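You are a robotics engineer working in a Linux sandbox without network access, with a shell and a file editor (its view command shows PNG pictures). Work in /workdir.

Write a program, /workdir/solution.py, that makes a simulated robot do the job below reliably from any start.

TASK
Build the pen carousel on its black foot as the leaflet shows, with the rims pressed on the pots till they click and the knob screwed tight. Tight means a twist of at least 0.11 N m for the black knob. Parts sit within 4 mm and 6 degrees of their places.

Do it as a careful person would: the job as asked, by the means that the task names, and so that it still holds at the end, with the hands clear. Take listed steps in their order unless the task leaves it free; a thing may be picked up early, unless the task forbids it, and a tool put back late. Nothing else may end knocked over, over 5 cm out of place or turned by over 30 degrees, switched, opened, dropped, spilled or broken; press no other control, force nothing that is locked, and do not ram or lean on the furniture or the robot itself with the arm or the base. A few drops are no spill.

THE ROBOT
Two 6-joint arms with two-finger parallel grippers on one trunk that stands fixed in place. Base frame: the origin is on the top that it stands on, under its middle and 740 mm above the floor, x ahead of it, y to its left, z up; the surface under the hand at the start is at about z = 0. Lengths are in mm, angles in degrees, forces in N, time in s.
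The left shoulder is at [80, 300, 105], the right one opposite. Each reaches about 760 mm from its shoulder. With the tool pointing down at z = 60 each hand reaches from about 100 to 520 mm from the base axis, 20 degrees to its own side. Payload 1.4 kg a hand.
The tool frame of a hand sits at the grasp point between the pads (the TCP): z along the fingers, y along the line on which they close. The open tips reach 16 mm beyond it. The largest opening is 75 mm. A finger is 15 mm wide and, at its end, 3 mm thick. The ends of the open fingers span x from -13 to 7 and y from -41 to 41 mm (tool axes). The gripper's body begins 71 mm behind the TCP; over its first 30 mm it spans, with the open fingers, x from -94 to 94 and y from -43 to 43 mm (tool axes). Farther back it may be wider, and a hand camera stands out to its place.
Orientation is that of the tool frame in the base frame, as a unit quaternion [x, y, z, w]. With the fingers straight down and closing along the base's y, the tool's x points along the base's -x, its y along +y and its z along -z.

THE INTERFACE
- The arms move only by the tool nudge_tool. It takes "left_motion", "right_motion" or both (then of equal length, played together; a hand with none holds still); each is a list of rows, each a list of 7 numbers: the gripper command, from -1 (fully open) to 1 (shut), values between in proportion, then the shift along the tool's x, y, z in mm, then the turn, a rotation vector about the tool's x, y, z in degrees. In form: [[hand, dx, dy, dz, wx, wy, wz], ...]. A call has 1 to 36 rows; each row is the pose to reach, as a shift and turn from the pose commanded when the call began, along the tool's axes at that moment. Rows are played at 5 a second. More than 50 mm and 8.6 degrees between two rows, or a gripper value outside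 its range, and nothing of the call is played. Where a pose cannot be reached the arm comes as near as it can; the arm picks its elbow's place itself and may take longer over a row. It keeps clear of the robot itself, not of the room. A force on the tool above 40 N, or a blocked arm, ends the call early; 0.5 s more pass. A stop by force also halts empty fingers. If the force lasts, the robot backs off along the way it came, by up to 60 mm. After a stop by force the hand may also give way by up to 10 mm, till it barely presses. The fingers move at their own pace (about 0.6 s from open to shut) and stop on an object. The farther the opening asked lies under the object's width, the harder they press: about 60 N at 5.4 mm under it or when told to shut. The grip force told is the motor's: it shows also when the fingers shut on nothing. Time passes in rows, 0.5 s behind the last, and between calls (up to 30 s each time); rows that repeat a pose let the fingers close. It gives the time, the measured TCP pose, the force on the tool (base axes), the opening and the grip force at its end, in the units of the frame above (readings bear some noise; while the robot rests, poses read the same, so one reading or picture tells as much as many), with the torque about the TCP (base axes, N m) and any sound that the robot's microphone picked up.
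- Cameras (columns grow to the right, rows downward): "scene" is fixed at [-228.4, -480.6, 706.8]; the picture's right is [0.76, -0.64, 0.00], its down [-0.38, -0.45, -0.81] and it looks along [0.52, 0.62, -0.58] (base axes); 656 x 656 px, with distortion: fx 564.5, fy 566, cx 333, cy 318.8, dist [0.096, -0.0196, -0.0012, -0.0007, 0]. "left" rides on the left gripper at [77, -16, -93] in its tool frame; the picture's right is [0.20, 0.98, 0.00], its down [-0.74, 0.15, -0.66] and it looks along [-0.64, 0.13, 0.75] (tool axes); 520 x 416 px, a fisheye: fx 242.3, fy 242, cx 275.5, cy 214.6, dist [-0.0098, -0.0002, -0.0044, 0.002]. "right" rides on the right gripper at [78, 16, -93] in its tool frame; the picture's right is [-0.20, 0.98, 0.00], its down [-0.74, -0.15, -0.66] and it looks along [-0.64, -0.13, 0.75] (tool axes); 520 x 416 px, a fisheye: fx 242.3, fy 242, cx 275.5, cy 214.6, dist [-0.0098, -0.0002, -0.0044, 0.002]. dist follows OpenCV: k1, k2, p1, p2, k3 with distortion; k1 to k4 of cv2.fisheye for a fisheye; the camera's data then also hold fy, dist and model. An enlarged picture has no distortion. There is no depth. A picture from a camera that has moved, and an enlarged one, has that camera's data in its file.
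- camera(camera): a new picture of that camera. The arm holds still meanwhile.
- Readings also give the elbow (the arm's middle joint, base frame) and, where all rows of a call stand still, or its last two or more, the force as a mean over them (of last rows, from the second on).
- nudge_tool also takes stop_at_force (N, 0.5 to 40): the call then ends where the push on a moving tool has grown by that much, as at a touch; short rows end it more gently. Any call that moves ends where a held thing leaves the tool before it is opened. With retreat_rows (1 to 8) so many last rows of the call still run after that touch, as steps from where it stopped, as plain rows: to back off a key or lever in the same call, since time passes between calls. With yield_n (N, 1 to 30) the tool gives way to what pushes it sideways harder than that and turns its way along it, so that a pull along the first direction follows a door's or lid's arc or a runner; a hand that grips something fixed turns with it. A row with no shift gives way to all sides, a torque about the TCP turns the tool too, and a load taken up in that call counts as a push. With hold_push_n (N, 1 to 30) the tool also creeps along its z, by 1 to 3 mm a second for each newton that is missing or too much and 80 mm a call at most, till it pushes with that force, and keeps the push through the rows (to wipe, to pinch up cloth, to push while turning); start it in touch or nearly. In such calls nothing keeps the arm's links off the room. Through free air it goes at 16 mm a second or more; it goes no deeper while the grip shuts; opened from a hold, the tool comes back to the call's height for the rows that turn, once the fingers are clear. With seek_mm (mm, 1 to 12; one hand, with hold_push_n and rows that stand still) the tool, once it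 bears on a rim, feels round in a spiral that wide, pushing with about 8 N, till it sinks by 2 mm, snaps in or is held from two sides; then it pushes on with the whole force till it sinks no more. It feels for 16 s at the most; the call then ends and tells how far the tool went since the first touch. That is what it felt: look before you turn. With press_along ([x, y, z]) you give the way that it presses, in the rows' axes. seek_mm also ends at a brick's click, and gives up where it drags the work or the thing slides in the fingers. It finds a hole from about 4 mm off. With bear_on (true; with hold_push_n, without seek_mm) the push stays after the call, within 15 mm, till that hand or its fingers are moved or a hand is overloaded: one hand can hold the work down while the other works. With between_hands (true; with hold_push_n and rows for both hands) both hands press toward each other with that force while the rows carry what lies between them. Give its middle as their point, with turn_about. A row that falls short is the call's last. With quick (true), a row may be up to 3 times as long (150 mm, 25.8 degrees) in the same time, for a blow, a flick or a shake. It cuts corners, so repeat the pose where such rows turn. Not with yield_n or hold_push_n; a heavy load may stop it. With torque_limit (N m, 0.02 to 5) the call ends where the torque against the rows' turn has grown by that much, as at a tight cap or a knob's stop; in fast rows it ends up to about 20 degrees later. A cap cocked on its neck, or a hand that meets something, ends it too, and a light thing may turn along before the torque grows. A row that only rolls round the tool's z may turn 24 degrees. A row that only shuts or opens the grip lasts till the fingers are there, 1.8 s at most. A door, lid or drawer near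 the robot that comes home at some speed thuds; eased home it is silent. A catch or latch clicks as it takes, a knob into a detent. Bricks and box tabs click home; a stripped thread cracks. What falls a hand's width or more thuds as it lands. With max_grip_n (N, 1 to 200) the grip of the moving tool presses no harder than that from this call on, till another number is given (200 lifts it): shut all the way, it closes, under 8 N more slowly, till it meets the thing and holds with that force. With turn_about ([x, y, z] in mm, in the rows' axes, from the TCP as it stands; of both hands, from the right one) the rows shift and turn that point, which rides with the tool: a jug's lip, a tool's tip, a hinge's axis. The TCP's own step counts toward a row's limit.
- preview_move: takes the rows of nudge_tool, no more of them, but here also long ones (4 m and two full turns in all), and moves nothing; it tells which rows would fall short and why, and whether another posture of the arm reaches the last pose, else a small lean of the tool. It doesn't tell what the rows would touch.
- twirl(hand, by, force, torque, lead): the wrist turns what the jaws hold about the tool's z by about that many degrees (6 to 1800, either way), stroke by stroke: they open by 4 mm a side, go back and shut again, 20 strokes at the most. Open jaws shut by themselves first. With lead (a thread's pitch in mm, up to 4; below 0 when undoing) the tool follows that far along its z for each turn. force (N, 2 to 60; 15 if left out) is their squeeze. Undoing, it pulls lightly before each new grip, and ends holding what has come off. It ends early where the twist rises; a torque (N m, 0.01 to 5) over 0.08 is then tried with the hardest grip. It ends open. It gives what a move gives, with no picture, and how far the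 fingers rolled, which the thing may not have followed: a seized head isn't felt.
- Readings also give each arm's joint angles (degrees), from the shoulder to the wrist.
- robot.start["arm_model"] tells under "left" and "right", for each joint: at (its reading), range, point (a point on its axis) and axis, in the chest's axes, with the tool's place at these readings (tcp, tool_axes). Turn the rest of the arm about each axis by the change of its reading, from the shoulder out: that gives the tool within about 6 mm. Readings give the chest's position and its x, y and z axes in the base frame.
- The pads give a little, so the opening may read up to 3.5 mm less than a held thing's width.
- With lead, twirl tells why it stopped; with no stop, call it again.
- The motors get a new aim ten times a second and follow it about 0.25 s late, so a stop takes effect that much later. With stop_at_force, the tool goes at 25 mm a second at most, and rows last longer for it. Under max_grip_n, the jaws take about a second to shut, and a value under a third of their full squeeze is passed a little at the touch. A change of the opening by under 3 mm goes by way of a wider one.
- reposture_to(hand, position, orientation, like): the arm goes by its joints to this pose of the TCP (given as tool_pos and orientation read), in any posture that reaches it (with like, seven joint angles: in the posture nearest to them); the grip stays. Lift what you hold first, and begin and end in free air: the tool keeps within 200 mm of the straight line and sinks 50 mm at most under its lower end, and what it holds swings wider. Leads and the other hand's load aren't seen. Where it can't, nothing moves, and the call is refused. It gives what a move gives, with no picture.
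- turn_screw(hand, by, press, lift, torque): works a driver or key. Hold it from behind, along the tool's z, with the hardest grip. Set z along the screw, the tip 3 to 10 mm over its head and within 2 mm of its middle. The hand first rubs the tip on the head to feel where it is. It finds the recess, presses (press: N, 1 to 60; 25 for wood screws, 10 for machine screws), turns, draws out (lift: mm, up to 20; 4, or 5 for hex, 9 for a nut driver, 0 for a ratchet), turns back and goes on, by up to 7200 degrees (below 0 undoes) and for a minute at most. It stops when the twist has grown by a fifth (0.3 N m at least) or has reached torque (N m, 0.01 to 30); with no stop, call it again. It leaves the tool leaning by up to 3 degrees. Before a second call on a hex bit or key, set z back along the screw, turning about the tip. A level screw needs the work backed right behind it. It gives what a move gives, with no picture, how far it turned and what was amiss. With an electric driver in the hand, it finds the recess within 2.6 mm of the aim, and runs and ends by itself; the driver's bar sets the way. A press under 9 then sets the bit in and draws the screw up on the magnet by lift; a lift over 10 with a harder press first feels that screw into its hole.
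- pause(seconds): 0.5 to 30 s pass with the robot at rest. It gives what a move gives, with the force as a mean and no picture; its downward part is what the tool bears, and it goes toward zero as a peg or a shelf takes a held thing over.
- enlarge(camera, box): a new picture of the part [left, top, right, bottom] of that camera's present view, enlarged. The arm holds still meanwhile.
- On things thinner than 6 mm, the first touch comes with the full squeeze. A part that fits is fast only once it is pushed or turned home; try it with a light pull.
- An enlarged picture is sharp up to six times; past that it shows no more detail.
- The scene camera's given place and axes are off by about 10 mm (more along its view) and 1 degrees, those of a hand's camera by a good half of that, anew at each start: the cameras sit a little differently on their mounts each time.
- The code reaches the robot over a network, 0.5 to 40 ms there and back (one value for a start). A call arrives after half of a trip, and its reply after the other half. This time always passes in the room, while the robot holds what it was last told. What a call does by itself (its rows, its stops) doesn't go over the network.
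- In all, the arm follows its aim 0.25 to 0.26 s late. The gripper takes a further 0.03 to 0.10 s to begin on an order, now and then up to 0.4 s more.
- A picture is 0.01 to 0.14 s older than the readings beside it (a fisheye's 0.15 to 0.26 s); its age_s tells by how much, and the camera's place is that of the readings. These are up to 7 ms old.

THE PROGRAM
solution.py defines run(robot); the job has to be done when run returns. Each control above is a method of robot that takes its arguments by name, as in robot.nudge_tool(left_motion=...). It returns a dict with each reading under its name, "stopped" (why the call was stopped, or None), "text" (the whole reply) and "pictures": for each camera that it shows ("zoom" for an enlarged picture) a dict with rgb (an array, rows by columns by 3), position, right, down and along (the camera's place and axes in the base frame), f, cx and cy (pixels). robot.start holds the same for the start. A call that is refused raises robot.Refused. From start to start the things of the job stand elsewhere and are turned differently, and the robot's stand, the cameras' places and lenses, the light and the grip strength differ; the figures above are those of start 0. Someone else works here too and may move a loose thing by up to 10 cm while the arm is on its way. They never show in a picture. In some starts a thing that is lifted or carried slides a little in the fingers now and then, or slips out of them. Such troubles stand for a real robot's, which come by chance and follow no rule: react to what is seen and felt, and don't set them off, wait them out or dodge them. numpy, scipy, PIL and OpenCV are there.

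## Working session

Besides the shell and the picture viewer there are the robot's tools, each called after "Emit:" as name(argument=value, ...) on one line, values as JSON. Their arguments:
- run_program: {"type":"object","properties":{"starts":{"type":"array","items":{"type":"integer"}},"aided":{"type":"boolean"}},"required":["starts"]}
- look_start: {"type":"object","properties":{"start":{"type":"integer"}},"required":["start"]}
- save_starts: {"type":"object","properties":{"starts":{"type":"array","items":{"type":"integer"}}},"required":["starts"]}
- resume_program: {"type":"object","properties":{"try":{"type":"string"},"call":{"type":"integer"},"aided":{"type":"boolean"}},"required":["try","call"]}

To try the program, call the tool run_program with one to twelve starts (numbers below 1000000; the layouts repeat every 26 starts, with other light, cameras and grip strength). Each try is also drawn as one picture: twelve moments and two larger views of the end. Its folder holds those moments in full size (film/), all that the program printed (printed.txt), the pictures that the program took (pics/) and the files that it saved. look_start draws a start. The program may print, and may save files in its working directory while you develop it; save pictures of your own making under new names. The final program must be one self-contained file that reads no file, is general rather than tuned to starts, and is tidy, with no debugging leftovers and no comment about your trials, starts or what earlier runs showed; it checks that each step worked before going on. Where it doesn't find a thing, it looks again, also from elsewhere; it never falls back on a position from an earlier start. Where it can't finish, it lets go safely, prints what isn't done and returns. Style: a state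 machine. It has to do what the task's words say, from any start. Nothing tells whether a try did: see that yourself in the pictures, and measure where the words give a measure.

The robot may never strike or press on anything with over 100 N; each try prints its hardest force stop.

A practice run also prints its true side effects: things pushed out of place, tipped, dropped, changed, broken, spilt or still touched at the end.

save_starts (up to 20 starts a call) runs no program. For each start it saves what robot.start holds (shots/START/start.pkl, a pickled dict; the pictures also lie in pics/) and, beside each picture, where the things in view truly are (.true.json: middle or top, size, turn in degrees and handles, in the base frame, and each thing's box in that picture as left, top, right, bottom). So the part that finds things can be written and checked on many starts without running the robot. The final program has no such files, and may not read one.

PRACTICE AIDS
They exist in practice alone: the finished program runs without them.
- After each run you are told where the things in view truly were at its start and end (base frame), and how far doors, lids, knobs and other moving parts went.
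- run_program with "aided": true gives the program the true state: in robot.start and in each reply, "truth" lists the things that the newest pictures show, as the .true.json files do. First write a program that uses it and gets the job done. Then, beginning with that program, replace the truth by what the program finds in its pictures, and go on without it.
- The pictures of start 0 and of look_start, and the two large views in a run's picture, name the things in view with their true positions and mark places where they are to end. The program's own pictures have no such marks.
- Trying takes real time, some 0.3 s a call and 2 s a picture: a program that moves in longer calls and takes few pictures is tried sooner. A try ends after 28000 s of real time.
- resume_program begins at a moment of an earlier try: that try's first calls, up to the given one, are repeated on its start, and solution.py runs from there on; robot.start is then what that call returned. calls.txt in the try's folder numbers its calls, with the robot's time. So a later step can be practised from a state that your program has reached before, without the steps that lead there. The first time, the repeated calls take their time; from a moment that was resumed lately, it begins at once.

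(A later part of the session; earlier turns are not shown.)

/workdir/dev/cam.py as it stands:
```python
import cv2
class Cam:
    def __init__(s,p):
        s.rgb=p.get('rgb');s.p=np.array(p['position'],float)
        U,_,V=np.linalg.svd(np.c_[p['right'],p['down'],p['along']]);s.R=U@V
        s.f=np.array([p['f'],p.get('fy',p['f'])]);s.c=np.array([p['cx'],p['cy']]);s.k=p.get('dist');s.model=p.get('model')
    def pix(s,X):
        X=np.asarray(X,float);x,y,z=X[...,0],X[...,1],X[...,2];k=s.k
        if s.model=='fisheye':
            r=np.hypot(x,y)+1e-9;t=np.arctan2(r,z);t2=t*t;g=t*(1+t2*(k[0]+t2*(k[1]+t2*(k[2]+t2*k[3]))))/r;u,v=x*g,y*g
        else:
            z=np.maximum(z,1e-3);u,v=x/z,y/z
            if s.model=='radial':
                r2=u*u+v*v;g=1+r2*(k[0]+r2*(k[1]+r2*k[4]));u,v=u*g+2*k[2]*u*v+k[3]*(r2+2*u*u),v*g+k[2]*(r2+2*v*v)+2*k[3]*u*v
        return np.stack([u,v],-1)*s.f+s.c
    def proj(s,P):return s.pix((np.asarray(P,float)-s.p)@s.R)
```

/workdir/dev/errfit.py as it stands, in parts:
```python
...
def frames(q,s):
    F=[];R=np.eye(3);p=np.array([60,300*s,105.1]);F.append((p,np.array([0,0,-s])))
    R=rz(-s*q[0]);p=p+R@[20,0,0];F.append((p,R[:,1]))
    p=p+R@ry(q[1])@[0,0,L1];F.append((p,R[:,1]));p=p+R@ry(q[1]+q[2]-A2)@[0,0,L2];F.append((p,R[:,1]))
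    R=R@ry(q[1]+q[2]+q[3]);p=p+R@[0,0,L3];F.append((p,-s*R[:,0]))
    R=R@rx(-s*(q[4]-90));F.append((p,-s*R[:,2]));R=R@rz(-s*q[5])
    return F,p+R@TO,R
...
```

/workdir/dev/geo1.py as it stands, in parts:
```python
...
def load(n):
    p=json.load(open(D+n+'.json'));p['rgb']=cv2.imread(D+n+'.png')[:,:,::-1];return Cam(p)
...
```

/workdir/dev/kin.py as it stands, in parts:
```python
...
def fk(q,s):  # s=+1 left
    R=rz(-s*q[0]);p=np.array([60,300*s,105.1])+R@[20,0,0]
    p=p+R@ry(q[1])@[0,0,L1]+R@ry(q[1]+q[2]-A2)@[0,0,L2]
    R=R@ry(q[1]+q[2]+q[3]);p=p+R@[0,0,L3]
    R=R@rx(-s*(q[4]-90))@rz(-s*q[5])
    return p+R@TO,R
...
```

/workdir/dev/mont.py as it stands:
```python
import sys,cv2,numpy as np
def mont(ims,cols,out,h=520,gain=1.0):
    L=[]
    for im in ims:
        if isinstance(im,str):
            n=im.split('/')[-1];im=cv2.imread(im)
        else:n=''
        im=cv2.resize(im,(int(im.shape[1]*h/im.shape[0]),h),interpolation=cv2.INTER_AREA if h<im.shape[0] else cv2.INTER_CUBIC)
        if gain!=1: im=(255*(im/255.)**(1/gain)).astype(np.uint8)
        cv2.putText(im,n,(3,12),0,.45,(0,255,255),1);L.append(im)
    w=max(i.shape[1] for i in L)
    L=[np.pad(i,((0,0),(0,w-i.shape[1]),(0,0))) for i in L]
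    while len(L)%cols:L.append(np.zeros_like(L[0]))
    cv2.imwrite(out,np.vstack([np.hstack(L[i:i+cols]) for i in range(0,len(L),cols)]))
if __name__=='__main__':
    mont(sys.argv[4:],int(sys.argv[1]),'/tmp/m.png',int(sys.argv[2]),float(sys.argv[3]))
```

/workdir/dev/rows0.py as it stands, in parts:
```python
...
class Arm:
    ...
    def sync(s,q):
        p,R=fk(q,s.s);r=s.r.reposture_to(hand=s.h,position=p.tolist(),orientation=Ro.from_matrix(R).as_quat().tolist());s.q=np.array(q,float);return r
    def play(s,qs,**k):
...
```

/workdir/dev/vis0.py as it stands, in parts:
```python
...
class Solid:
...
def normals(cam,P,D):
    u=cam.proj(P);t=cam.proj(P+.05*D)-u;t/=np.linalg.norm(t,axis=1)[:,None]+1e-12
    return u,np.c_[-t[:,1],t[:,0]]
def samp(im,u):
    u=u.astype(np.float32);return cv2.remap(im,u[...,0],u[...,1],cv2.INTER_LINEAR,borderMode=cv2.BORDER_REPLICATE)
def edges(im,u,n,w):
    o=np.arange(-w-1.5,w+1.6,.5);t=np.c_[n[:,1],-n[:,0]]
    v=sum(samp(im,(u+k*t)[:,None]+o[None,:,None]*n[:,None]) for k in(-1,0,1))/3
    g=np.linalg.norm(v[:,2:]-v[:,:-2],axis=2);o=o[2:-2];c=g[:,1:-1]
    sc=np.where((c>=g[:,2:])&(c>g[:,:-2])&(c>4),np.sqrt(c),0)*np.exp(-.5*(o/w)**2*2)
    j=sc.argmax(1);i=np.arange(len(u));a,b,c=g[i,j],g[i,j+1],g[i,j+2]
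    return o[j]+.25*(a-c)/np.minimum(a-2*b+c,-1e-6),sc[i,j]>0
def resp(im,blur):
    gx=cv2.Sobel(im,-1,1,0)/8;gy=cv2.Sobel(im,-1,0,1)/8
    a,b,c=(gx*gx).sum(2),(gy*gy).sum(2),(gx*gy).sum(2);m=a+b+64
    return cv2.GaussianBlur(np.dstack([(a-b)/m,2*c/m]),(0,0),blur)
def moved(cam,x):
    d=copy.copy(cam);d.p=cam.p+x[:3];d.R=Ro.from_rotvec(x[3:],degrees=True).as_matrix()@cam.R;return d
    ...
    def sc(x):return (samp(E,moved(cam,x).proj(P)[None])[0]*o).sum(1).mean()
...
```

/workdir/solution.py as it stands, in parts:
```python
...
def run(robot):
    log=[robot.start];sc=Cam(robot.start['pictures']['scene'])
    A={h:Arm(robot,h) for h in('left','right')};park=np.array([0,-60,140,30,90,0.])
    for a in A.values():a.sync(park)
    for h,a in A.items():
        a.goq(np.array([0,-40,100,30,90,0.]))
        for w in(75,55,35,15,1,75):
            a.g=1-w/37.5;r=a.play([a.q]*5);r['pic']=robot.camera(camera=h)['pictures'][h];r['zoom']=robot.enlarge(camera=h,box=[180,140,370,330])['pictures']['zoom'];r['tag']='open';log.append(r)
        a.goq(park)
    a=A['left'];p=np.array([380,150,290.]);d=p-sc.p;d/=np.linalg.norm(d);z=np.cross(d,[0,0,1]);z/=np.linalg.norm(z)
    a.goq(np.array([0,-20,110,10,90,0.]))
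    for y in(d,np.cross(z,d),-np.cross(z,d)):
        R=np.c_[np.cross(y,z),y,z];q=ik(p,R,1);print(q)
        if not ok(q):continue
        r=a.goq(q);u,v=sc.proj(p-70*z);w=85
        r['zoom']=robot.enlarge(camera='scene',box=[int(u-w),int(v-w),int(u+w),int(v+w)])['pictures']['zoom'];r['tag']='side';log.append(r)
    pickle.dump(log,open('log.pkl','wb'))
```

Emit:
run_program(starts=[6], aided=true)

```text
start 6: the program ran to its end; ended at 43 s after 47 calls; force stops 0; side effects: none; picture: runs/006_start6/film.png
truly, at the start (base frame, mm): blue bearing ring middle [135.0, 179.0, 6.0], turned -88.0 degrees; wooden turntable middle [335.0, 302.0, 19.0], turned -90.0 degrees; long silver sleeve middle [164.0, 284.0, 31.0], turned -84.0 degrees; red clip dish middle [413.0, 153.0, 8.0], turned 85.0 degrees; brass collar middle [238.0, -14.0, 13.0], turned -81.0 degrees; small pen pot middle [175.0, 63.0, 43.0], turned 48.0 degrees; small pen pot middle [331.0, -11.0, 43.0], turned 11.0 degrees; small pen pot middle [463.0, 67.0, 43.0], turned 155.0 degrees; black knob middle [180.0, -42.0, 13.0], turned 83.0 degrees; black pot rim middle [206.0, -116.0, 6.0], turned 65.0 degrees; black pot rim middle [358.0, -95.0, 6.0], turned 106.0 degrees; black pot rim middle [508.0, -162.0, 6.0], turned -4.0 degrees; yellow foam core middle [365.0, -290.0, 7.0], turned -90.0 degrees; white sole plate middle [445.0, -290.0, 9.0], turned -90.0 degrees; grey felt pad middle [380.0, -182.0, 7.0], turned -90.0 degrees; eraser shell middle [285.0, -290.0, 10.0], turned -90.0 degrees
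truly, at the end (base frame, mm): blue bearing ring middle [135.0, 179.0, 6.0], turned -88.0 degrees; wooden turntable middle [394.0, 288.0, 19.0], turned -88.0 degrees; long silver sleeve middle [164.0, 284.0, 31.0], turned -84.0 degrees; red clip dish middle [413.0, 153.0, 8.0], turned 85.0 degrees; brass collar middle [238.0, -14.0, 13.0], turned -81.0 degrees; small pen pot middle [175.0, 63.0, 43.0], turned 48.0 degrees; small pen pot middle [331.0, -11.0, 43.0], turned 11.0 degrees; small pen pot middle [463.0, 67.0, 43.0], turned 155.0 degrees; black knob middle [180.0, -42.0, 13.0], turned 83.0 degrees; black pot rim middle [206.0, -116.0, 6.0], turned 65.0 degrees; black pot rim middle [358.0, -95.0, 6.0], turned 106.0 degrees; black pot rim middle [508.0, -162.0, 6.0], turned -4.0 degrees; eraser shell middle [285.0, -290.0, 10.0], turned -90.0 degrees; yellow foam core middle [365.0, -290.0, 7.0], turned -90.0 degrees; round magnet middle [210.0, -275.0, 6.0], turned 90.0 degrees; round magnet middle [210.0, -330.0, 6.0], turned 90.0 degrees
[  3.24440939 -27.4109145  133.57651512 -16.16560061  45.17047959
  27.93594254]
[ 16.23709513 -36.98838684 141.96568932 -14.97730249  58.16316533
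 -62.06405746]
[ 1.25440818e-01 -2.10436705e+01  1.43800077e+02 -3.27564063e+01
  4.20515110e+01  1.17935943e+02]
```

```bash
cd /workdir; cat > /tmp/a.py <<'E'
import sys;sys.path.insert(0,'/workdir/dev')
from vis0 import *
L=pickle.load(open('runs/006_start6/log.pkl','rb'));ims=[]
for r in L[1:]:
    if r['tag']=='side':
        c=Cam(r['zoom']);p,R=fk(np.delete(r['left_joint angles'],2),1);d=p-c.p;k=0 if abs(d@R[:,1])>abs(d@R[:,0]) else 1
        g=np.arange(-125,125,.4);G=p+(g[None,:,None]-80)*R[:,2]+g[:,None,None]*R[:,k];im=samp(c.rgb[:,:,::-1].copy(),c.proj(G))
        for v in range(-120,121,20):
            for w in range(-120,121,20):cv2.circle(im,(int((v+125)/.4),int((w+125)/.4)),2 if (v,w)==(80,0) else 0,(0,0,255),-1)
        ims.append(im)
    else:print(r[r['hand']+'_grip_width'],end=' ')
ims=ims[:3]+[L[i]['zoom']['rgb'][:,:,::-1] for i in(1,3,5,7)]
mont(ims[:6],3,'/tmp/m.png',625,1.8)
E
python3 /tmp/a.py
```

```text
75.1 55.1 35.0 15.0 0.0 75.1 75.1 55.1 35.0 15.0 0.0 75.1 
```

View /tmp/m.png

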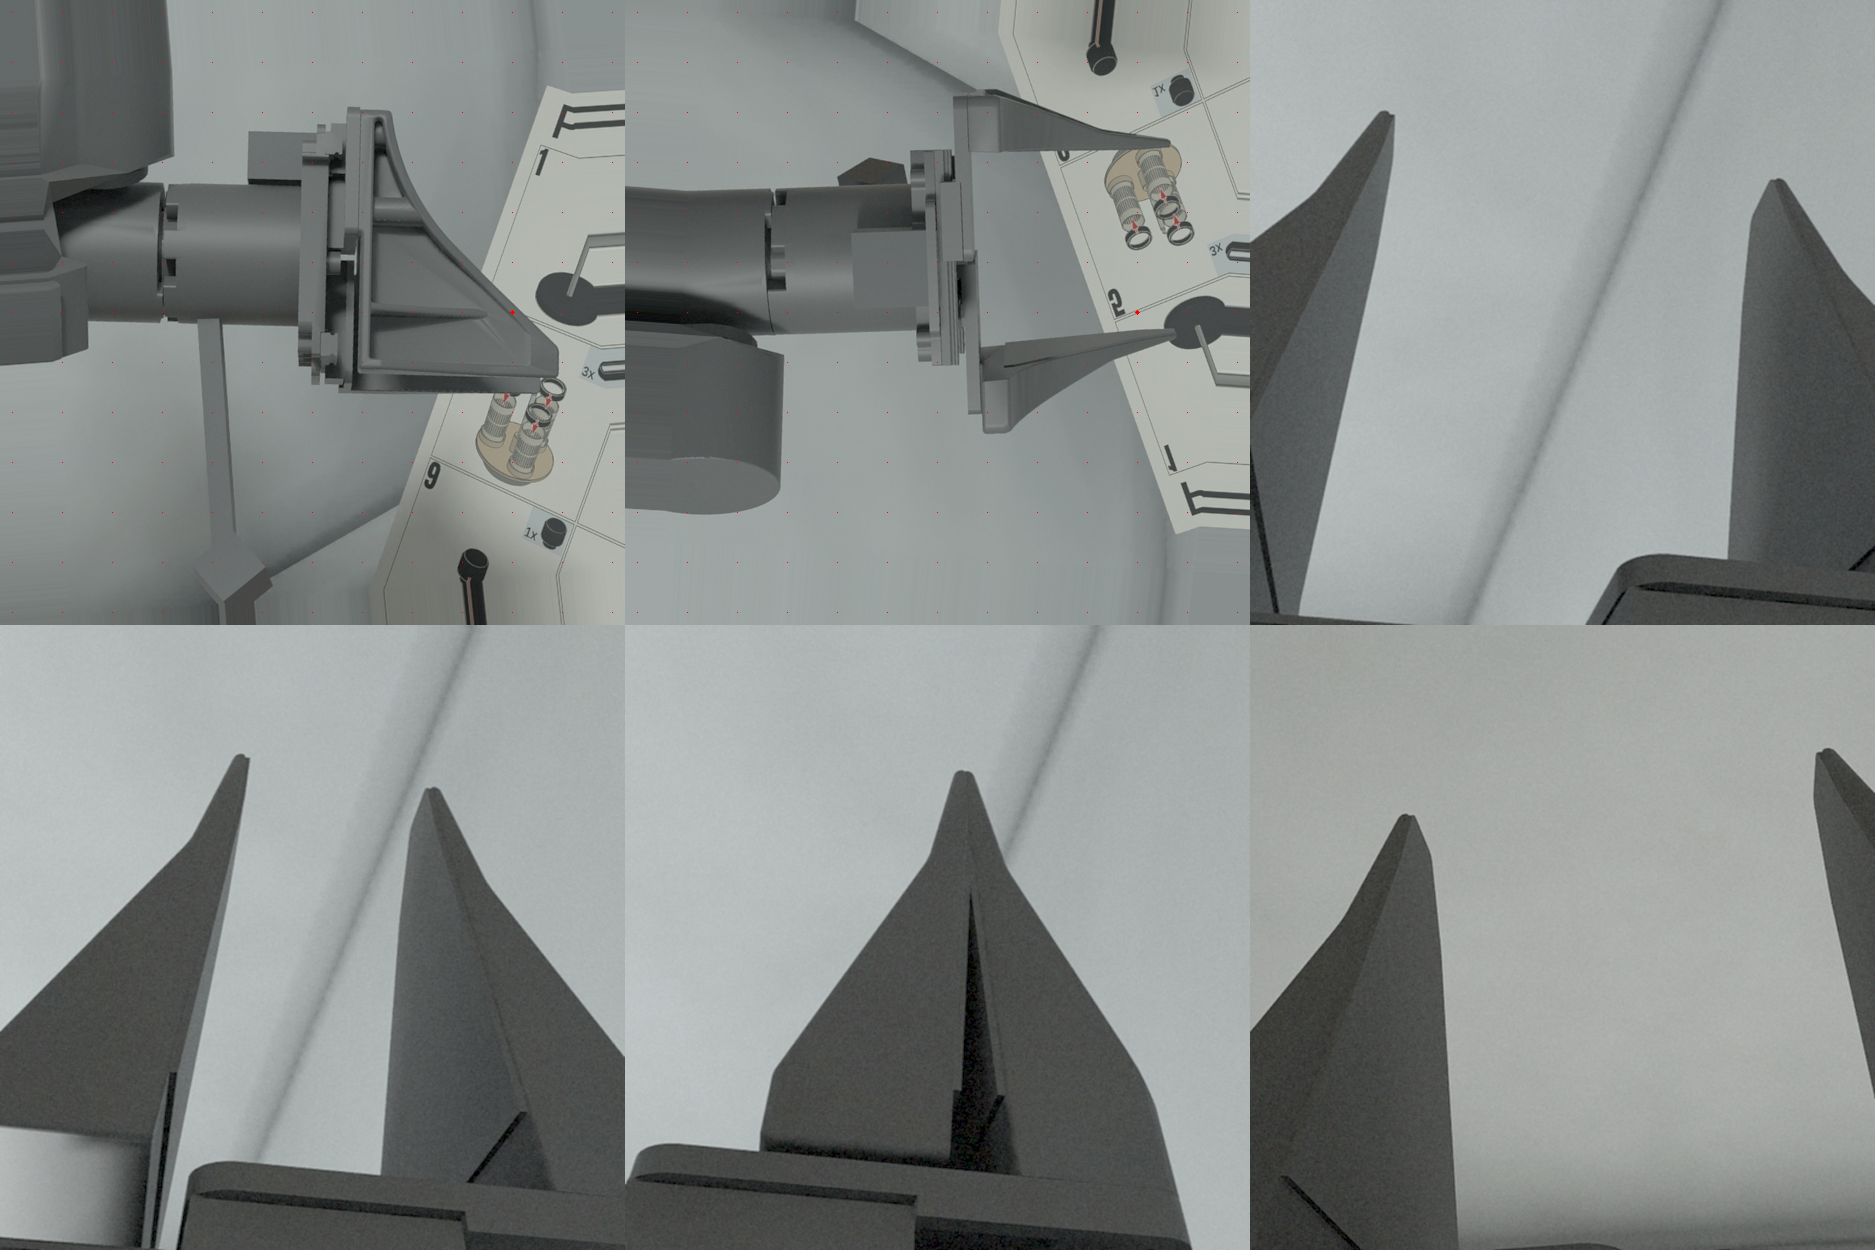

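```bash
cd /workdir; cat > dev/fingerfit.py <<'E'
import sys;sys.path.insert(0,'/workdir/dev')
from errfit import *
V=[]  # (cam in tool frame, width, group)
def nominal(s):
    R=np.array([[.2*s,.98,0],[-.741,.151*s,-.655],[-.642,.131*s,.755]]).T;U,_,W=np.linalg.svd(R);return np.array([77.5,-16.1*s,-93.1]),U@W
def add(pic,s,w,g):
    c=Cam(pic);c.p,c.R=nominal(s);c.im=cv2.GaussianBlur(c.rgb.astype(np.float32),(0,0),.7);V.append((c,w,g))
L=pickle.load(open('/workdir/runs/006_start6/log.pkl','rb'))
for r in L[1:]:
    if r['tag']=='open':
        s=1 if r['hand']=='left' else -1
        if len(V)<5:print(np.abs(Cam(r['pic']).R-Cam(r['zoom']).R).max())
        for k in('pic','zoom'):add(r[k],s,r[r['hand']+'_grip_width'],12+(s<0))
for st in range(13):
    d=pickle.load(open(f'/workdir/shots/{st}/start.pkl','rb'))
    for h,s in(('left',1),('right',-1)):add(d['pictures'][h],s,75,2*st+(s<0))
F0=np.array([[6,3,16],[6,7,-12],[6,22,-50],[6,0,16],[-7,0,16],[-23,0,0],[-52,2,-31.]])
SEG=[(0,1,12),(1,2,25),(3,0,3),(3,4,6),(4,5,10),(5,6,14)]
def pts(F,w,cy):
    P=[];D=[]
    for sg in(1,-1):
        G=(F+[0,w/2,0])*[1,sg,1]
        for a,b,n in SEG:
            if b>3 and w/2-sg*cy<8:continue
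            t=np.linspace(.12,.88,n)[:,None] if n>3 else np.linspace(.35,.65,n)[:,None];P.append(G[a]+t*(G[b]-G[a]));D.append(np.tile(G[b]-G[a],(n,1)))
    D=np.vstack(D);return np.vstack(P),D/np.linalg.norm(D,axis=1)[:,None]
X=np.zeros((26,6));F=F0.copy()
for c,w,g in V[24:]:
    E=resp(c.im,1.5);P,D=pts(F,w,c.p[1]);u,n=normals(c,P,D);o=np.c_[n[:,0]**2-n[:,1]**2,2*n[:,0]*n[:,1]];gr=np.arange(-8,8.1,1.)
    G=np.stack(np.meshgrid(gr,gr,gr),-1).reshape(-1,3);sc=(samp(E,c.proj(P[None]-G[:,None]))*o).sum(2).mean(1);X[g,:3]=G[sc.argmax()]
for it,W in enumerate((4,3,3,2,2,1.5,1.5,1)):
    N=21+156;H=np.diag(np.r_[np.where((F0==16)|((F0==0)&(np.arange(7)==3)[:,None]),100,.1).ravel(),np.tile([1/9]*3+[1/.16]*3,26)]);b=-H@np.r_[(F-F0).ravel(),X.ravel()];st=[]
    for c,w,g in V:
        k=c.f[0]/242;cc=moved(c,X[g]);P,D=pts(F,w,c.p[1]);u,n=normals(cc,P,D);d,okk=edges(c.im,u,n,W*k);okk&=(u>3).all(1)&(u<[516,c.im.shape[0]-4]).all(1);J=np.zeros((len(P),N))
        for j in range(21):J[:,j]=((cc.proj(pts(F+.01*np.eye(21)[j].reshape(7,3),w,c.p[1])[0])-u)*n).sum(1)/.01
        for j in range(6):J[:,21+6*g+j]=((moved(c,X[g]+.01*np.eye(6)[j]).proj(P)-u)*n).sum(1)/.01
        wt=okk/(1+(d/(W*k/2))**2)**2;H+=J.T@(J*wt[:,None]);b+=J.T@(wt*d);st.append(np.median(abs(d[okk])))
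    x=np.linalg.solve(H,b);F+=x[:21].reshape(7,3);X+=x[21:].reshape(26,6)
print(np.round(st,2));print(F);print(X.mean(0),X.std(0),X[12:14],np.abs(X).max(0))
# stiffness
for stt in(6,32):
  L=pickle.load(open(f'/workdir/runs/005_start{stt}/log.pkl','rb'))
  for h,s in(('left',1),('right',-1)):
    A=[];B=[]
    for r in L[2:]:
        if r['hand']!=h:continue
        q=np.delete(r[h+'_joint angles'],2);Fr,p,R=frames(q,s);f=np.array(r[h+'_contact_force']);t=np.array(r[h+'_ft_torque'])
        B.append([(np.cross((p-o)/1000,f)+t)@a for o,a in Fr]);A.append(np.radians(q-r['qc']))
    A,B=np.array(A),np.array(B);print(h,[(round(np.polyfit(A[:,j],B[:,j],1)[0],1).item(),round(np.polyfit(A[:,j],B[:,j],1)[1],2).item(),round(np.corrcoef(A[:,j],B[:,j])[0,1],2).item()) for j in range(6)])
E
python3 dev/fingerfit.py
cat > /tmp/a.py <<'E'
import sys;sys.path.insert(0,'/workdir/dev')
from vis0 import *
from collections import defaultdict
S=defaultdict(list)
for st in range(13):
    d=pickle.load(open(f'shots/{st}/start.pkl','rb'))
    for cn in('scene','left'):
        c=Cam(d['pictures'][cn]);im=c.rgb.astype(np.float32);lum=im.mean(2);m=lum>np.percentile(lum,55);white=np.median(im[m],0)
        if st<5:print(st,cn,white,end=';')
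        for t in json.load(open(f'shots/{st}/pics/000_{cn}.true.json'))['things']:
            b=t['box'];u,v=(b[0]+b[2])/2,(b[1]+b[3])/2;w=(b[2]-b[0])*.22;h=(b[3]-b[1])*.22
            if min(b)<2 or cn=='left' and v>200:continue
            px=im[int(v-h):int(v+h)+1,int(u-w):int(u+w)+1].reshape(-1,3);p=np.median(px,0)/white
            S[t['name']].append([p.mean(),(p[0]-p[1])/p.mean(),(p[1]-p[2])/p.mean()])
print()
for k,v in S.items():print(k,len(v),*np.percentile(v,[20,50,80],axis=0).T)
E
python3 /tmp/a.py
```

```text
2.4081000664089025e-05
4.866567982889092e-05
2.411091445653213e-05
[0.38 0.12 0.37 0.18 0.34 0.29 0.34 0.32 1.47 0.52 0.39 0.12 0.27 0.12 0.32 0.2  0.5  0.19 0.54 0.36 1.29 1.59 0.28 0.14 0.12 0.09 0.13 0.09 0.12 0.1  0.14 0.09 0.12 0.08 0.19 0.12 0.44 0.31 0.11
 0.08 0.15 0.37 0.12 0.1  0.1  0.14 0.11 0.11 0.1  0.12]
[[  5.54   2.77  16.06]
 [  5.64   7.55 -11.69]
 [  6.86  22.27 -49.88]
 [  4.91   0.1   15.96]
 [ -5.7    0.12  15.97]
 [-18.46   0.08   1.49]
 [-49.63   2.15 -33.12]]
[-0.25 -0.18  0.32 -0.11  0.01 -0.04] [4.39 3.72 4.47 0.27 0.23 0.26] [[ -0.04  -2.4   -5.55   0.41   0.18   0.34]
 [  0.95 -10.05   2.56   0.14  -0.21  -0.69]] [ 9.57 10.05 12.66  0.64  0.46  0.69]
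left [(11.5, -0.01, 0.5), (-13.3, 0.04, -0.66), (34.5, -0.04, 0.87), (-12.9, 0.03, -0.35), (-1.6, 0.01, -0.18), (2.4, 0.0, 0.56)]
right [(13.5, -0.01, 0.6), (-14.1, 0.06, -0.71), (27.4, -0.02, 0.84), (-19.6, 0.09, -0.63), (-0.1, -0.01, -0.02), (2.1, 0.0, 0.56)]
left [(14.4, 0.02, 0.49), (-12.7, 0.06, -0.7), (37.4, 0.01, 0.95), (-21.1, 0.15, -0.54), (-2.3, -0.0, -0.23), (3.2, 0.0, 0.64)]
right [(10.1, 0.03, 0.34), (-23.0, 0.05, -0.91), (34.0, -0.03, 0.93), (-18.9, 0.08, -0.69), (-2.6, -0.02, -0.33), (2.9, 0.0, 0.69)]
0 scene [122. 121. 114.];0 left [ 96. 101. 100.];Traceback (most recent call last):
  File "/tmp/a.py", line 11, in <module>
    b=t['box'];u,v=(b[0]+b[2])/2,(b[1]+b[3])/2;w=(b[2]-b[0])*.22;h=(b[3]-b[1])*.22
      ~^^^^^^^
KeyError: 'box'
```

```bash
cd /workdir; sed -i "s/b=t\['box'\];/b=t.get('box',[0]*4);/" /tmp/a.py; python3 /tmp/a.py; cat > /tmp/b.py <<'E'
import sys;sys.path.insert(0,'/workdir/dev')
from errfit import *
D=[]
for stt in(6,32):
  L=pickle.load(open(f'/workdir/runs/005_start{stt}/log.pkl','rb'))
  for r in L[2:]:
        h=r['hand'];s=1 if h=='left' else -1
        q=np.delete(r[h+'_joint angles'],2);Fr,p,R=frames(q,s)
        J=np.array([np.r_[np.cross(a,(p-o)/1000),a] for o,a in Fr]).T
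        D.append((J,np.radians(q-r['qc']),np.r_[r[h+'_contact_force'],r[h+'_ft_torque']]))
sg=np.array([.4]*3+[.03]*3)
def m1(x):return np.array([(np.linalg.solve(J@J.T+np.diag([x[6]**2]*3+[x[7]**2]*3),J@(x[:6]*d))-w) for J,d,w in D])
def m2(x):return np.array([np.r_[np.linalg.solve(J[:3]@J[:3].T+np.eye(3)*x[6]**2,J[:3]@(x[:6]*d))-w[:3],0,0,0] for J,d,w in D])
print(np.std([w for _,_,w in D],0))
for m in(m1,m2):
    r=least_squares(lambda x:(m(x)/sg).ravel(),[80,80,80,10,10,10,.02,.02]);print(r.x.round(3),m(r.x).std(0))
E
python3 /tmp/b.py
```

```text
0 scene [122. 121. 114.];0 left [ 96. 101. 100.];1 scene [152. 146. 136.];1 left [140. 134. 125.];2 scene [140. 137. 128.];2 left [118. 115. 111.];3 scene [143. 145. 142.];3 left [153. 159. 163.];4 scene [141. 144. 138.];4 left [136. 143. 144.];
blue bearing ring 18 [0.49 0.53 0.59] [-0.38 -0.37 -0.3 ] [-0.69 -0.65 -0.54]
wooden turntable 15 [0.4  0.45 0.48] [0.3  0.33 0.35] [0.32 0.33 0.35]
long silver sleeve 18 [0.62 0.68 0.75] [nan nan nan] [nan nan nan]
red clip dish 21 [0.32 0.35 0.42] [1.38 1.46 1.59] [0.05 0.07 0.08]
brass collar 15 [0.25 0.41 0.47] [nan nan nan] [nan nan nan]
small pen pot 56 [0.43 0.63 0.71] [nan nan nan] [nan nan nan]
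black knob 17 [0.18 0.19 0.21] [-0.03 -0.01  0.01] [-0.01  0.    0.01]
black pot rim 54 [0.49 0.73 0.8 ] [nan nan nan] [nan nan nan]
yellow foam core 9 [nan nan nan] [nan nan nan] [nan nan nan]
carousel foot 6 [0.27 0.35 0.42] [-0.01  0.01  0.02] [-0.05 -0.01  0.01]
white sole plate 11 [nan nan nan] [nan nan nan] [nan nan nan]
eraser shell 10 [0.22 0.33 0.43] [-0.37 -0.33 -0.31] [-0.83 -0.76 -0.73]
grey felt pad 8 [0.42 0.43 0.43] [-0.02 -0.01 -0.  ] [-0.06 -0.05 -0.04]
leaflet 5 [0.32 0.73 0.84] [0.02 0.04 0.05] [0.03 0.05 0.05]
round magnet 2 [0.71 0.72 0.73] [-0.02 -0.02 -0.02] [-0.02 -0.02 -0.02]
[1.27 1.2  1.47 0.03 0.03 0.03]
[ 2.83  1.41 11.29 -0.99  1.79  3.52 -0.01  1.03] [1.04 0.98 1.13 0.03 0.04 0.02]
[16.55  6.02 56.78 -1.93 -3.94  6.34  0.    0.02] [0.71 0.6  0.73 0.   0.   0.  ]/tmp/a.py:14: RuntimeWarning: invalid value encountered in scalar divide
  S[t['name']].append([p.mean(),(p[0]-p[1])/p.mean(),(p[1]-p[2])/p.mean()])
numpy/_core/fromnumeric.py:3860: RuntimeWarning: Mean of empty slice.
  return _methods._mean(a, axis=axis, dtype=dtype,
numpy/_core/_methods.py:136: RuntimeWarning: invalid value encountered in divide
  ret = um.true_divide(
```

```bash
mkdir -p /workdir/src; cd /workdir/src; cat > 10_geometry.py <<'E'
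"""Builds the pen carousel on its foot, in the order of the leaflet.

Every part is a solid of revolution. Its outline is fitted to the pictures, and one Kalman filter
turns these fits into the poses of the parts and the errors of the arms and cameras. A state
machine (Builder) fetches each part, lines it up by eye, sets it in place and checks the result.
Lengths are in mm and angles in degrees; poses are 4 x 4 matrices.
"""
import enum
import itertools
import math
from dataclasses import dataclass

import cv2
import numpy as np
from scipy.sparse.csgraph import dijkstra
from scipy.spatial import ConvexHull
from scipy.spatial.transform import Rotation

# ---------------------------------------------------------------------------------------------
# Poses
# ---------------------------------------------------------------------------------------------

RAD = math.pi / 180
UP = np.array([0.0, 0.0, 1.0])
norm = np.linalg.norm


def rot_x(angle):
    c, s = math.cos(angle * RAD), math.sin(angle * RAD)
    return np.array([[1, 0, 0], [0, c, -s], [0, s, c]])


def rot_y(angle):
    c, s = math.cos(angle * RAD), math.sin(angle * RAD)
    return np.array([[c, 0, s], [0, 1, 0], [-s, 0, c]])


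def rot_z(angle):
    c, s = math.cos(angle * RAD), math.sin(angle * RAD)
    return np.array([[c, -s, 0], [s, c, 0], [0, 0, 1]])


def make_pose(position=(0, 0, 0), rotation=None):
    pose = np.eye(4)
    pose[:3, 3] = position
    if rotation is not None:
        pose[:3, :3] = rotation
    return pose


def inverse(pose):
    return make_pose(-pose[:3, :3].T @ pose[:3, 3], pose[:3, :3].T)


def transform(pose, points):
    return np.asarray(points, float) @ pose[:3, :3].T + pose[:3, 3]


def shifted(pose, shift):
    return make_pose(pose[:3, 3] + shift, pose[:3, :3])


def twist_pose(twist):
    """The pose of a twist: a shift and a rotation vector."""
    return make_pose(twist[:3], Rotation.from_rotvec(twist[3:], degrees=True).as_matrix())


def pose_twist(pose):
    return np.r_[pose[:3, 3], Rotation.from_matrix(pose[:3, :3]).as_rotvec(degrees=True)]


def wrap(angle, period=360):
    return (angle + period / 2) % period - period / 2


def heading(vector):
    return math.atan2(vector[1], vector[0]) / RAD


def lean(pose):
    """The angle between a pose's z axis and the vertical."""
    return math.acos(min(1.0, max(-1.0, pose[2, 2]))) / RAD


def unit(vectors):
    return vectors / (norm(vectors, axis=-1, keepdims=True) + 1e-12)


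# ---------------------------------------------------------------------------------------------
# The Kalman filter
# ---------------------------------------------------------------------------------------------

class Frame:
    """A pose, and how it moves (as a twist in its own axes) with the filter's unknowns."""

    def __init__(self, pose, slope=None):
        self.pose = pose
        self.slope = np.zeros((6, Belief.SIZE)) if slope is None else slope

    @staticmethod
    def _carry(slope, pose):
        back, (x, y, z) = pose[:3, :3].T, pose[:3, 3] * RAD
        lever = np.array([[0, z, -y], [-z, 0, x], [y, -x, 0]])
        return np.vstack([back @ (slope[:3] + lever @ slope[3:]), back @ slope[3:]])

    def __matmul__(self, other):
        return Frame(self.pose @ other.pose, self._carry(self.slope, other.pose) + other.slope)

    def inverse(self):
        back = inverse(self.pose)
        return Frame(back, -self._carry(self.slope, back))


class Belief:
    """Mean and covariance of all unknowns, handed out in slots of six."""

    SIZE = 174

    def __init__(self):
        self.mean = np.zeros(self.SIZE)
        self.cov = np.zeros((self.SIZE, self.SIZE))
        self.used = 0

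    def slot(self, sigma=0.0, mean=0.0):
        slot = slice(self.used, self.used + 6)
        self.used += 6
        self.reset(slot, sigma)
        self.mean[slot] = mean
        return slot

    def reset(self, slot, sigma, keep=0.0):
        """Forgets a slot, all but the share `keep`."""
        self.mean[slot] *= keep
        self.cov[slot] *= keep
        self.cov[:, slot] *= keep
        self.loosen(slot, np.multiply(sigma, math.sqrt(1 - keep ** 2)))

    def loosen(self, slot, sigma):
        self.cov[slot, slot] += np.eye(6) * np.square(sigma)

    def frame(self, slot):
        frame = Frame(twist_pose(self.mean[slot]))
        frame.slope[:, slot] = np.eye(6)
        frame.slope[:3, slot.start:slot.start + 3] = frame.pose[:3, :3].T
        return frame

    def spread(self, frame):
        return frame.slope @ self.cov @ frame.slope.T

    def update(self, frame, information, pull):
        """Takes in a measurement of a frame's twist, given in information form."""
        cross = self.cov @ frame.slope.T
        gain = cross @ np.linalg.inv(np.eye(6) + information @ frame.slope @ cross)
        self.mean += gain @ pull
        self.cov -= gain @ information @ cross.T
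        self.cov = (self.cov + self.cov.T) / 2


E
cat > 20_shapes.py <<'E'
# ---------------------------------------------------------------------------------------------
# The shapes of the parts
# ---------------------------------------------------------------------------------------------

class Solid:
    """A solid of revolution about a vertical axis through `at`.

    profile: its section as (radius, height) corners; circles: the sharp edges (radius, height);
    walls: the faces that show as straight outlines (radius, height, radius, height).
    """

    CELLS = 4

    def __init__(self, profile, circles, walls=(), at=(0, 0), coloured=True):
        self.profile = np.array(profile, float)
        self.circles, self.walls, self.coloured = circles, walls, coloured
        self.at = np.array([*at, 0.0])
        self.radius, self.top = self.profile.max(0)
        middle = int(self.radius * self.CELLS) + 12
        grid = np.zeros((int(self.top * self.CELLS) + 12, 2 * middle), np.uint8)
        for side in (1, -1):
            corners = self.profile * [side * self.CELLS, self.CELLS] + [middle, 4]
            cv2.fillPoly(grid, [np.round(corners * 16).astype(np.int32)], 1, shift=4)
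        self.inside = cv2.erode(grid, np.ones((3, 3), np.uint8))[:, middle:] > 0

    def hides(self, points, eye):
        """Which of the points it hides from the eye."""
        start = points - self.at
        length = norm(eye - points, axis=1)
        ray = (eye - points) / length[:, None]
        a = (ray[:, :2] ** 2).sum(1) + 1e-9
        b = (start[:, :2] * ray[:, :2]).sum(1)
        root = np.sqrt(np.maximum(b * b - a * ((start[:, :2] ** 2).sum(1) - self.radius ** 2), 0))
        ends = (np.array([[0], [self.top]]) - start[:, 2]) / (ray[:, 2] + 1e-12)
        enter = np.maximum(np.maximum((-b - root) / a, ends.min(0)), 1.0)
        leave = np.minimum(np.minimum((-b + root) / a, ends.max(0)), length)
        hidden = leave > enter
        if hidden.any():
            steps = np.linspace(enter[hidden], leave[hidden], 48, axis=1)
            way = (start[hidden, None] + steps[..., None] * ray[hidden, None]) * self.CELLS
            rows = np.round(way[..., 2] + 4).astype(int)
            columns = np.round(np.hypot(way[..., 0], way[..., 1])).astype(int)
            hidden[hidden] = self.inside[rows, columns].any(1)
        return hidden

    def curves(self, eye, spacing):
        """Points and tangents of each circle and of each wall's two outlines."""
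        for radius, height in self.circles:
            count = int(np.clip(2 * math.pi * radius / spacing, 10, 100))
            angle = np.linspace(0, 2 * math.pi, count, endpoint=False)
            c, s, zero = np.cos(angle), np.sin(angle), np.zeros(count)
            yield self.at + np.stack([radius * c, radius * s, height + zero], 1), np.stack([-s, c, zero], 1)
        eye = eye - self.at
        distance = math.hypot(eye[0], eye[1]) + 1e-9
        for r0, z0, r1, z1 in self.walls:
            flare = (r1 - r0) / (z1 - z0)
            cosine = (r0 + flare * (eye[2] - z0)) / distance
            count = int(np.clip((z1 - z0) * distance / norm(eye - z1 * UP) / spacing, 1, 50))
            rise = (z1 - z0) * (np.arange(count if abs(cosine) < 1 else 0) + 0.5)[:, None] / count
            points, tangents = [], []
            for side in (1, -1):
                out = rot_z(heading(eye) + side * math.acos(min(1, max(-1, cosine))) / RAD)[:, 0]
                points.append(self.at + r0 * out + z0 * UP + rise * (UP + flare * out))
                tangents.append(np.ones_like(rise) * (UP + flare * out))
            yield np.vstack(points), np.vstack(tangents)

    def skin(self, spacing):
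        """Points spread evenly over its surface."""
        points = []
        for a, b in zip(self.profile, np.roll(self.profile, -1, 0)):
            index = np.arange(round(math.pi * (a[0] + b[0]) * norm(b - a) / spacing ** 2))
            radius, height = (a + (0.15 + 0.7 * (index[:, None] + 0.5) / max(len(index), 1)) * (b - a)).T
            points.append(self.at + np.stack([radius * np.cos(2.4 * index), radius * np.sin(2.4 * index), height], 1))
        return np.vstack(points)


@dataclass
class Outline:
    """Points on a thing's visible edges, in its own axes, with the curve that each belongs to."""

    points: np.ndarray
    tangents: np.ndarray
    outward: np.ndarray
    curve: np.ndarray

    def only(self, chosen):
        return Outline(self.points[chosen], self.tangents[chosen], self.outward[chosen], self.curve[chosen])


class Kind:
    """A kind of part. It is gripped `grip_height` over its bottom, where it is `width` wide."""

    def __init__(self, name, colour, solids, width=0.0, grip_height=0.0, squeeze=15):
        self.name, self.colour, self.solids = name, colour, solids
        self.width, self.grip_height, self.squeeze = width, grip_height, squeeze
        self.radius = solids[0].radius
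        self.height = max(solid.top for solid in solids)
        spacing = math.sqrt(self.radius * (self.radius + solids[0].top)) / 5
        self.skin = np.vstack([solid.skin(spacing) for solid in solids if solid.coloured])

    def hides(self, points, eye):
        return np.any([solid.hides(points, eye) for solid in self.solids], 0)

    def outline(self, eye, spacing):
        curves = [(points, tangents, unit((points - solid.at) * [1, 1, 0]))
                  for solid in self.solids for points, tangents in solid.curves(eye, spacing)]
        number = np.repeat(np.arange(len(curves)), [len(curve[0]) for curve in curves])
        outline = Outline(*(np.vstack(column) for column in zip(*curves)), number)
        return outline.only(~self.hides(outline.points, eye))


BORE = 5.35
POST_TOP = 168.0
FOOT_TOP = 14.0
DISC_TOP = 5.0
SOCKET_TOP = 17.0
DISH_FLOOR = 3.0
RIM_DEPTH = 8.0
SOCKETS = [rot_z(angle) @ [55.0, 0, 0] for angle in (90, 210, 330)]


def tube(radius, height, base=0.0):
    return Solid([(BORE, 0), (radius, 0), (radius, height), (BORE + 1.2, height), (BORE, height - 1.2)],
                 [(radius - 0.1, height - 0.2), (radius - 0.1, base + 0.2), (BORE, height - 1.2)],
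                 [(radius, base, radius, height)])


def socket(at):
    return Solid([(25.5, 0), (29, 0), (29, SOCKET_TOP), (25.5, SOCKET_TOP)],
                 [(29, SOCKET_TOP), (25.5, SOCKET_TOP), (29, DISC_TOP)], [(29, DISC_TOP, 29, SOCKET_TOP)], at[:2])


FOOT = Kind("foot", "black", [
    Solid([(0, 0), (60, 0), (60, FOOT_TOP), (0, FOOT_TOP)], [(60, 0), (59.5, FOOT_TOP)], [(60, 0, 60, 13)]),
    Solid([(0, 0), (5, 0), (5, 157), (3, 159), (3, POST_TOP), (0, POST_TOP)], [],
          [(5, 30, 5, 157), (3, 159, 3, 167)], coloured=False)])
RING = Kind("blue ring", "blue", [tube(17, 12)], 34, 10)
TURNTABLE = Kind("turntable", "wood", [
    Solid([(0, 0), (87, 0), (87, DISC_TOP), (0, DISC_TOP)], [(87, 0), (87, DISC_TOP)]),
    tube(12, 38, DISC_TOP), *map(socket, SOCKETS)], 24, 28, squeeze=40)
POT = Kind("pot", "beige", [
    Solid([(0, 0), (23.5, 0), (26, 85), (24.4, 85), (22, 2), (0, 2)],
          [(26, 85), (24.4, 85), (23.5, 0)], [(23.5, 0, 26, 85)])], 52, 76)
RIM = Kind("rim", "black", [
    Solid([(26, 0), (29.2, 0), (28, 12), (22.8, 12), (22.8, RIM_DEPTH), (26, RIM_DEPTH)],
          [(28, 12), (22.8, 12), (29.2, 0), (26, 0)], [(29.2, 0, 28, 12)])], 58, 10)
SLEEVE = Kind("sleeve", "silver", [tube(10.5, 62)], 21, 56)
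DISH = Kind("dish", "red", [
    Solid([(BORE, 0), (22, 0), (26, 3), (26, 15), (23.5, 15), (23.5, DISH_FLOOR), (BORE, DISH_FLOOR)],
          [(26, 15), (23.5, 15), (26, 3), (BORE, 0)], [(26, 3, 26, 15)])], 52, 11)
COLLAR = Kind("collar", "brass", [tube(9.5, 26)], 19, 21)
KNOB = Kind("knob", "black", [
    Solid([(0, 0), (10, 0), (10, 5), (14, 6), (15, 20), (13, 26), (0, 26)],
          [(13, 26), (14, 6)], [(14, 6, 15, 20)])], 29, 17)


E
cat > 30_robot_model.py <<'E'
# ---------------------------------------------------------------------------------------------
# The shape of the robot
# ---------------------------------------------------------------------------------------------

JOINT_LOW = np.array([-148.0, -88, 26, -88, 2, -118])
JOINT_HIGH = np.array([173.0, 118, 175, 88, 178, 118])
UPPER_ARM, FOREARM, FOREARM_KINK, WRIST_LINK = 264.0, 252.24, 13.76, 74.3
WRIST_TO_TCP = np.array([44.0, 0, 166])
PAD = np.array([-1.0, 0, 10])
FULL_OPENING = 75.0


def arm_base(side):
    return np.array([60, 300 * side, 105.1])


def arm_chain(joints, side):
    """The tool's pose, and a point on each joint's axis with that axis, seen from the arm's base."""
    turn = rot_z(-side * joints[0])
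    shoulder = 20 * turn[:, 0]
    elbow = shoulder + UPPER_ARM * (turn @ rot_y(joints[1])[:, 2])
    pitch = elbow + FOREARM * (turn @ rot_y(joints[1] + joints[2] - FOREARM_KINK)[:, 2])
    link = turn @ rot_y(joints[1] + joints[2] + joints[3])
    wrist = pitch + WRIST_LINK * link[:, 2]
    tool = link @ rot_x(-side * (joints[4] - 90)) @ rot_z(-side * joints[5])
    points = np.array([np.zeros(3), shoulder, elbow, pitch, wrist, wrist])
    axes = np.array([-side * UP, turn[:, 1], turn[:, 1], turn[:, 1], -side * link[:, 0], -side * tool[:, 2]])
    return make_pose(wrist + tool @ WRIST_TO_TCP, tool), points, axes


def arm_joints(tool, side):
    """The joint angles for a tool pose seen from the arm's base, or None if it is too far."""
    wrist = tool[:3, 3] - tool[:3, :3] @ WRIST_TO_TCP
    bearing = heading(wrist)
    local = rot_z(-bearing) @ tool[:3, :3]
    pitch = math.atan2(local[0, 2], local[2, 2]) % (2 * math.pi)
    out = math.hypot(wrist[0], wrist[1]) - 20 - WRIST_LINK * math.sin(pitch)
    up = wrist[2] - WRIST_LINK * math.cos(pitch)
    cosine = (out ** 2 + up ** 2 - UPPER_ARM ** 2 - FOREARM ** 2) / (2 * UPPER_ARM * FOREARM)
    if abs(cosine) > 1:
        return None
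    bend = math.acos(cosine)
    lift = (math.atan2(out, up) - math.atan2(FOREARM * math.sin(bend), UPPER_ARM + FOREARM * cosine)) / RAD
    elbow = bend / RAD + FOREARM_KINK
    return np.array([-side * bearing, lift, elbow, pitch / RAD - lift - elbow,
                     90 + side * math.asin(min(1.0, max(-1.0, local[1, 2]))) / RAD,
                     -side * math.atan2(local[1, 0], local[1, 1]) / RAD])


def arm_jacobian(joints, side):
    """The tool's twist, in base axes, for one degree of each joint."""
    tool, points, axes = arm_chain(joints, side)
    return np.hstack([np.cross(axes, tool[:3, 3] - points) * RAD, axes]).T


def hand_rotation(azimuth, tilt, roll=0.0):
    """Fingers down, the camera's side toward `azimuth`, then that side lowered by `tilt`."""
    return rot_z(azimuth) @ rot_y(tilt) @ rot_x(180 + roll)


def hand_pose(pad, azimuth, tilt):
    """The tool's pose that puts the middle of the pads at a point."""
    rotation = hand_rotation(azimuth, tilt)
    return make_pose(pad - rotation @ PAD, rotation)


def box_corners(*spans):
    return np.array(list(itertools.product(*spans)), float)


# A finger is given as (tool x, distance from its pad's face, tool z).
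FINGER_CORNERS = np.array([[5.54, 2.77, 16.06], [5.64, 7.55, -11.69], [6.86, 22.27, -49.88], [4.91, 0.1, 15.96],
                           [-5.7, 0.12, 15.97], [-18.46, 0.08, 1.49], [-49.63, 2.15, -33.12]])
FINGER_EDGES = [(0, 1, 14), (1, 2, 24), (3, 0, 3), (3, 4, 6), (4, 5, 10), (5, 6, 14)]
FINGER_HULLS = [ConvexHull(np.vstack(layers)).equations for layers in (
    [box_corners((-6, 5.5), (0, 3), (16,)), box_corners((-31, 5.7), (0, 7.6), (-12,))],
    [box_corners((-31, 5.7), (0, 7.6), (-12,)), box_corners((-68, 7), (2, 23), (-50, -62))])]
PALM_HULL = ConvexHull(box_corners((-98, 9), (-62, 62), (-90, -59))).equations


def finger_outline(opening):
    """The edges of the open fingers that stand out against the background for the hand's camera."""
    points, tangents = [], []
    for side in (1, -1):
        corners = (FINGER_CORNERS + [0, opening / 2, 0]) * [1, side, 1]
        for a, b, count in FINGER_EDGES:
            points.append(np.linspace(corners[a], corners[b], count + 4)[2:-2])
            tangents.append(np.tile(unit(corners[b] - corners[a]), (count, 1)))
    curve = np.repeat(np.arange(len(points)), [len(edge) for edge in points])
    points = np.vstack(points)
    return Outline(points, np.vstack(tangents), unit(points * [0, 1, 0]), curve)


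def hull_hides(planes, points, eye, margin):
    start = points @ planes[:, :3].T + planes[:, 3] - margin
    end = planes[:, :3] @ eye + planes[:, 3] - margin
    crossing = start / (start - end + 1e-12)
    enter = np.where(end < start, crossing, 0).max(1)
    leave = np.where(end > start, crossing, 1).min(1)
    return np.maximum(enter, 0) < np.minimum(leave, 1)


def gripper_hides(points, eye, opening, margin):
    """Which points the gripper hides from the eye, all in the tool's axes."""
    hidden = hull_hides(PALM_HULL, points, eye, margin)
    for side, planes in itertools.product((1, -1), FINGER_HULLS):
        mirror, pad = np.array([1, side, 1]), np.array([0, opening / 2, 0])
        hidden |= hull_hides(planes, points * mirror - pad, eye * mirror - pad, margin)
    return hidden


def finger_balls():
    balls = []
    for z in (14.5, 9, 3, -4, -12, -21, -31, -42, -54):
        radius = np.interp(z, (-50, -12, 16), (11.5, 3.8, 1.5))
        back = np.interp(z, (-54, -35, 16), (-97, -53, -6))
        count = math.ceil((6 - back) / (5 + radius))
        balls += [(x, radius, z, radius) for x in np.linspace(back + radius, 6 - radius, count)]
    return np.array(balls)


FINGER_BALLS = finger_balls()
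PALM_BALLS = np.array([(x, y, -75, 15) for x in np.linspace(-84, -5, 6) for y in np.linspace(-30, 30, 5)]
                      + [(-44, 0, z, 31) for z in (-100, -122, -144, -166)] + [(-80, 0, -98, 22)])


def hand_balls(opening, side):
    """Balls (x, y, z, radius) that cover the fingers, then the palm and camera, in the tool's axes."""
    finger = FINGER_BALLS + [0, opening / 2, 0, 0]
    stalk = np.linspace((-12, 0, -123, 8), (75, -15 * side, -105, 8), 9)
    return np.vstack([finger, finger * [1, -1, 1, 1], PALM_BALLS, stalk, [(85, -17 * side, -102, 18)]])


def link_balls(points, axes, side):
    """Balls that cover the arm from its shoulder to its wrist."""
    centres = np.vstack([np.linspace(points[1], points[2], 8), np.linspace(points[2], points[3], 9)[1:],
                         (points[3] + points[4]) / 2, points[4] - 58 * side * axes[4]])
    return np.c_[centres, [40] * 7 + [52, 55, 50, 42, 38, 36, 34, 34, 40, 38, 38]]


E
cat > 40_vision.py <<'E'
# ---------------------------------------------------------------------------------------------
# Pictures
# ---------------------------------------------------------------------------------------------

def ramp(value, zero, one):
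    return np.clip((value - zero) / (one - zero), 0, 1)


def sample(image, pixels):
    pixels = pixels.astype(np.float32)
    return cv2.remap(image, pixels[..., 0], pixels[..., 1], cv2.INTER_LINEAR)


class Lens:
    """Where points, given in the camera's axes, show in its picture."""

    def __init__(self, picture):
        self.focal = np.array([picture["f"], picture.get("fy", picture["f"])])
        self.centre = np.array([picture["cx"], picture["cy"]])
        self.dist, self.fisheye = picture.get("dist"), picture.get("model") == "fisheye"
        self.size = np.array(picture["rgb"].shape[1::-1])

    def project(self, points):
        x, y, z, k = points[..., 0], points[..., 1], points[..., 2], self.dist
        if self.fisheye:
            radius = np.hypot(x, y) + 1e-9
            angle = np.arctan2(radius, z)
            t = angle * angle
            scale = angle * (1 + t * (k[0] + t * (k[1] + t * (k[2] + t * k[3])))) / radius
            u, v = x * scale, y * scale
        else:
            u, v = x / np.maximum(z, 1), y / np.maximum(z, 1)
            if self.dist is not None:
                t = np.minimum(u * u + v * v, 1.5)
                scale = 1 + t * (k[0] + t * (k[1] + t * k[4]))
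                u, v = (u * scale + 2 * k[2] * u * v + k[3] * (t + 2 * u * u),
                        v * scale + 2 * k[3] * u * v + k[2] * (t + 2 * v * v))
        return np.stack([u, v], -1) * self.focal + self.centre

    def shows(self, points, border=4):
        pixels = self.project(points)
        ahead = points[..., 2] > 0.48 * norm(points, axis=-1)
        return ahead & (pixels > border).all(-1) & (pixels < self.size - 1 - border).all(-1)


def picture_pose(picture):
    left, _, right = np.linalg.svd(np.c_[picture["right"], picture["down"], picture["along"]])
    return make_pose(picture["position"], left @ right)


def colour_cast(picture):
    """The colour that grey has in a wide picture, most of which is grey table and wall."""
    pixels = cv2.blur(picture["rgb"].astype(np.float32), (5, 5))[::3, ::3].reshape(-1, 3)
    pixels = pixels[pixels.sum(1) >= np.percentile(pixels.sum(1), 45)] + 1
    tints = pixels / pixels.mean(1, keepdims=True)
    cast = np.median(tints, 0)
    for width in (0.04, 0.03, 0.02, 0.02):
        cast = np.average(tints, 0, np.exp(-((tints - cast) ** 2).sum(1) / width ** 2) + 1e-12)
    return cast.astype(np.float32)


@dataclass
class Match:
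    """A fitted outline: its twist from the expected pose, what that tells, and how well it fits."""

    twist: np.ndarray
    information: np.ndarray
    pull: np.ndarray
    support: float
    surprise: float
    errors: dict
    colour: float = 1.0
    seen: float = 1.0

    @property
    def quality(self):
        return self.support * min(1.0, self.colour / 0.8)


class View:
    """One picture, with the means to fit an outline to it."""

    def __init__(self, picture, camera):
        self.camera, self.lens = camera, Lens(picture)
        self.image = picture["rgb"].astype(np.float32) / camera.cast
        self.image *= 140 / max(float(np.percentile(self.image[::4, ::4].max(2), 80)), 30.0)
        self.cache = {}
        self.gradient = self._gradient(cv2.GaussianBlur(self.image, (0, 0), 0.7 if self.lens.fisheye else 0.9))
        self.faint = max(1.5, 2.2 * float(np.percentile(norm(self.gradient[::4, ::4], axis=2), 40)))

    @staticmethod
    def _gradient(image):
        return np.dstack([cv2.Sobel(image, -1, 1, 0), cv2.Sobel(image, -1, 0, 1)]) / 8

    def _shrunk(self, level):
        if level not in self.cache:
            self.cache[level] = (cv2.pyrDown(self._shrunk(level - 1)) if level
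                                 else cv2.GaussianBlur(self.image, (0, 0), 0.7))
        return self.cache[level]

    def edge_map(self, level):
        """The direction of the edges, as the cosine and sine of twice its angle; small where there are none."""
        if ("edges", level) not in self.cache:
            gx, gy = np.split(self._gradient(self._shrunk(level)), 2, axis=2)
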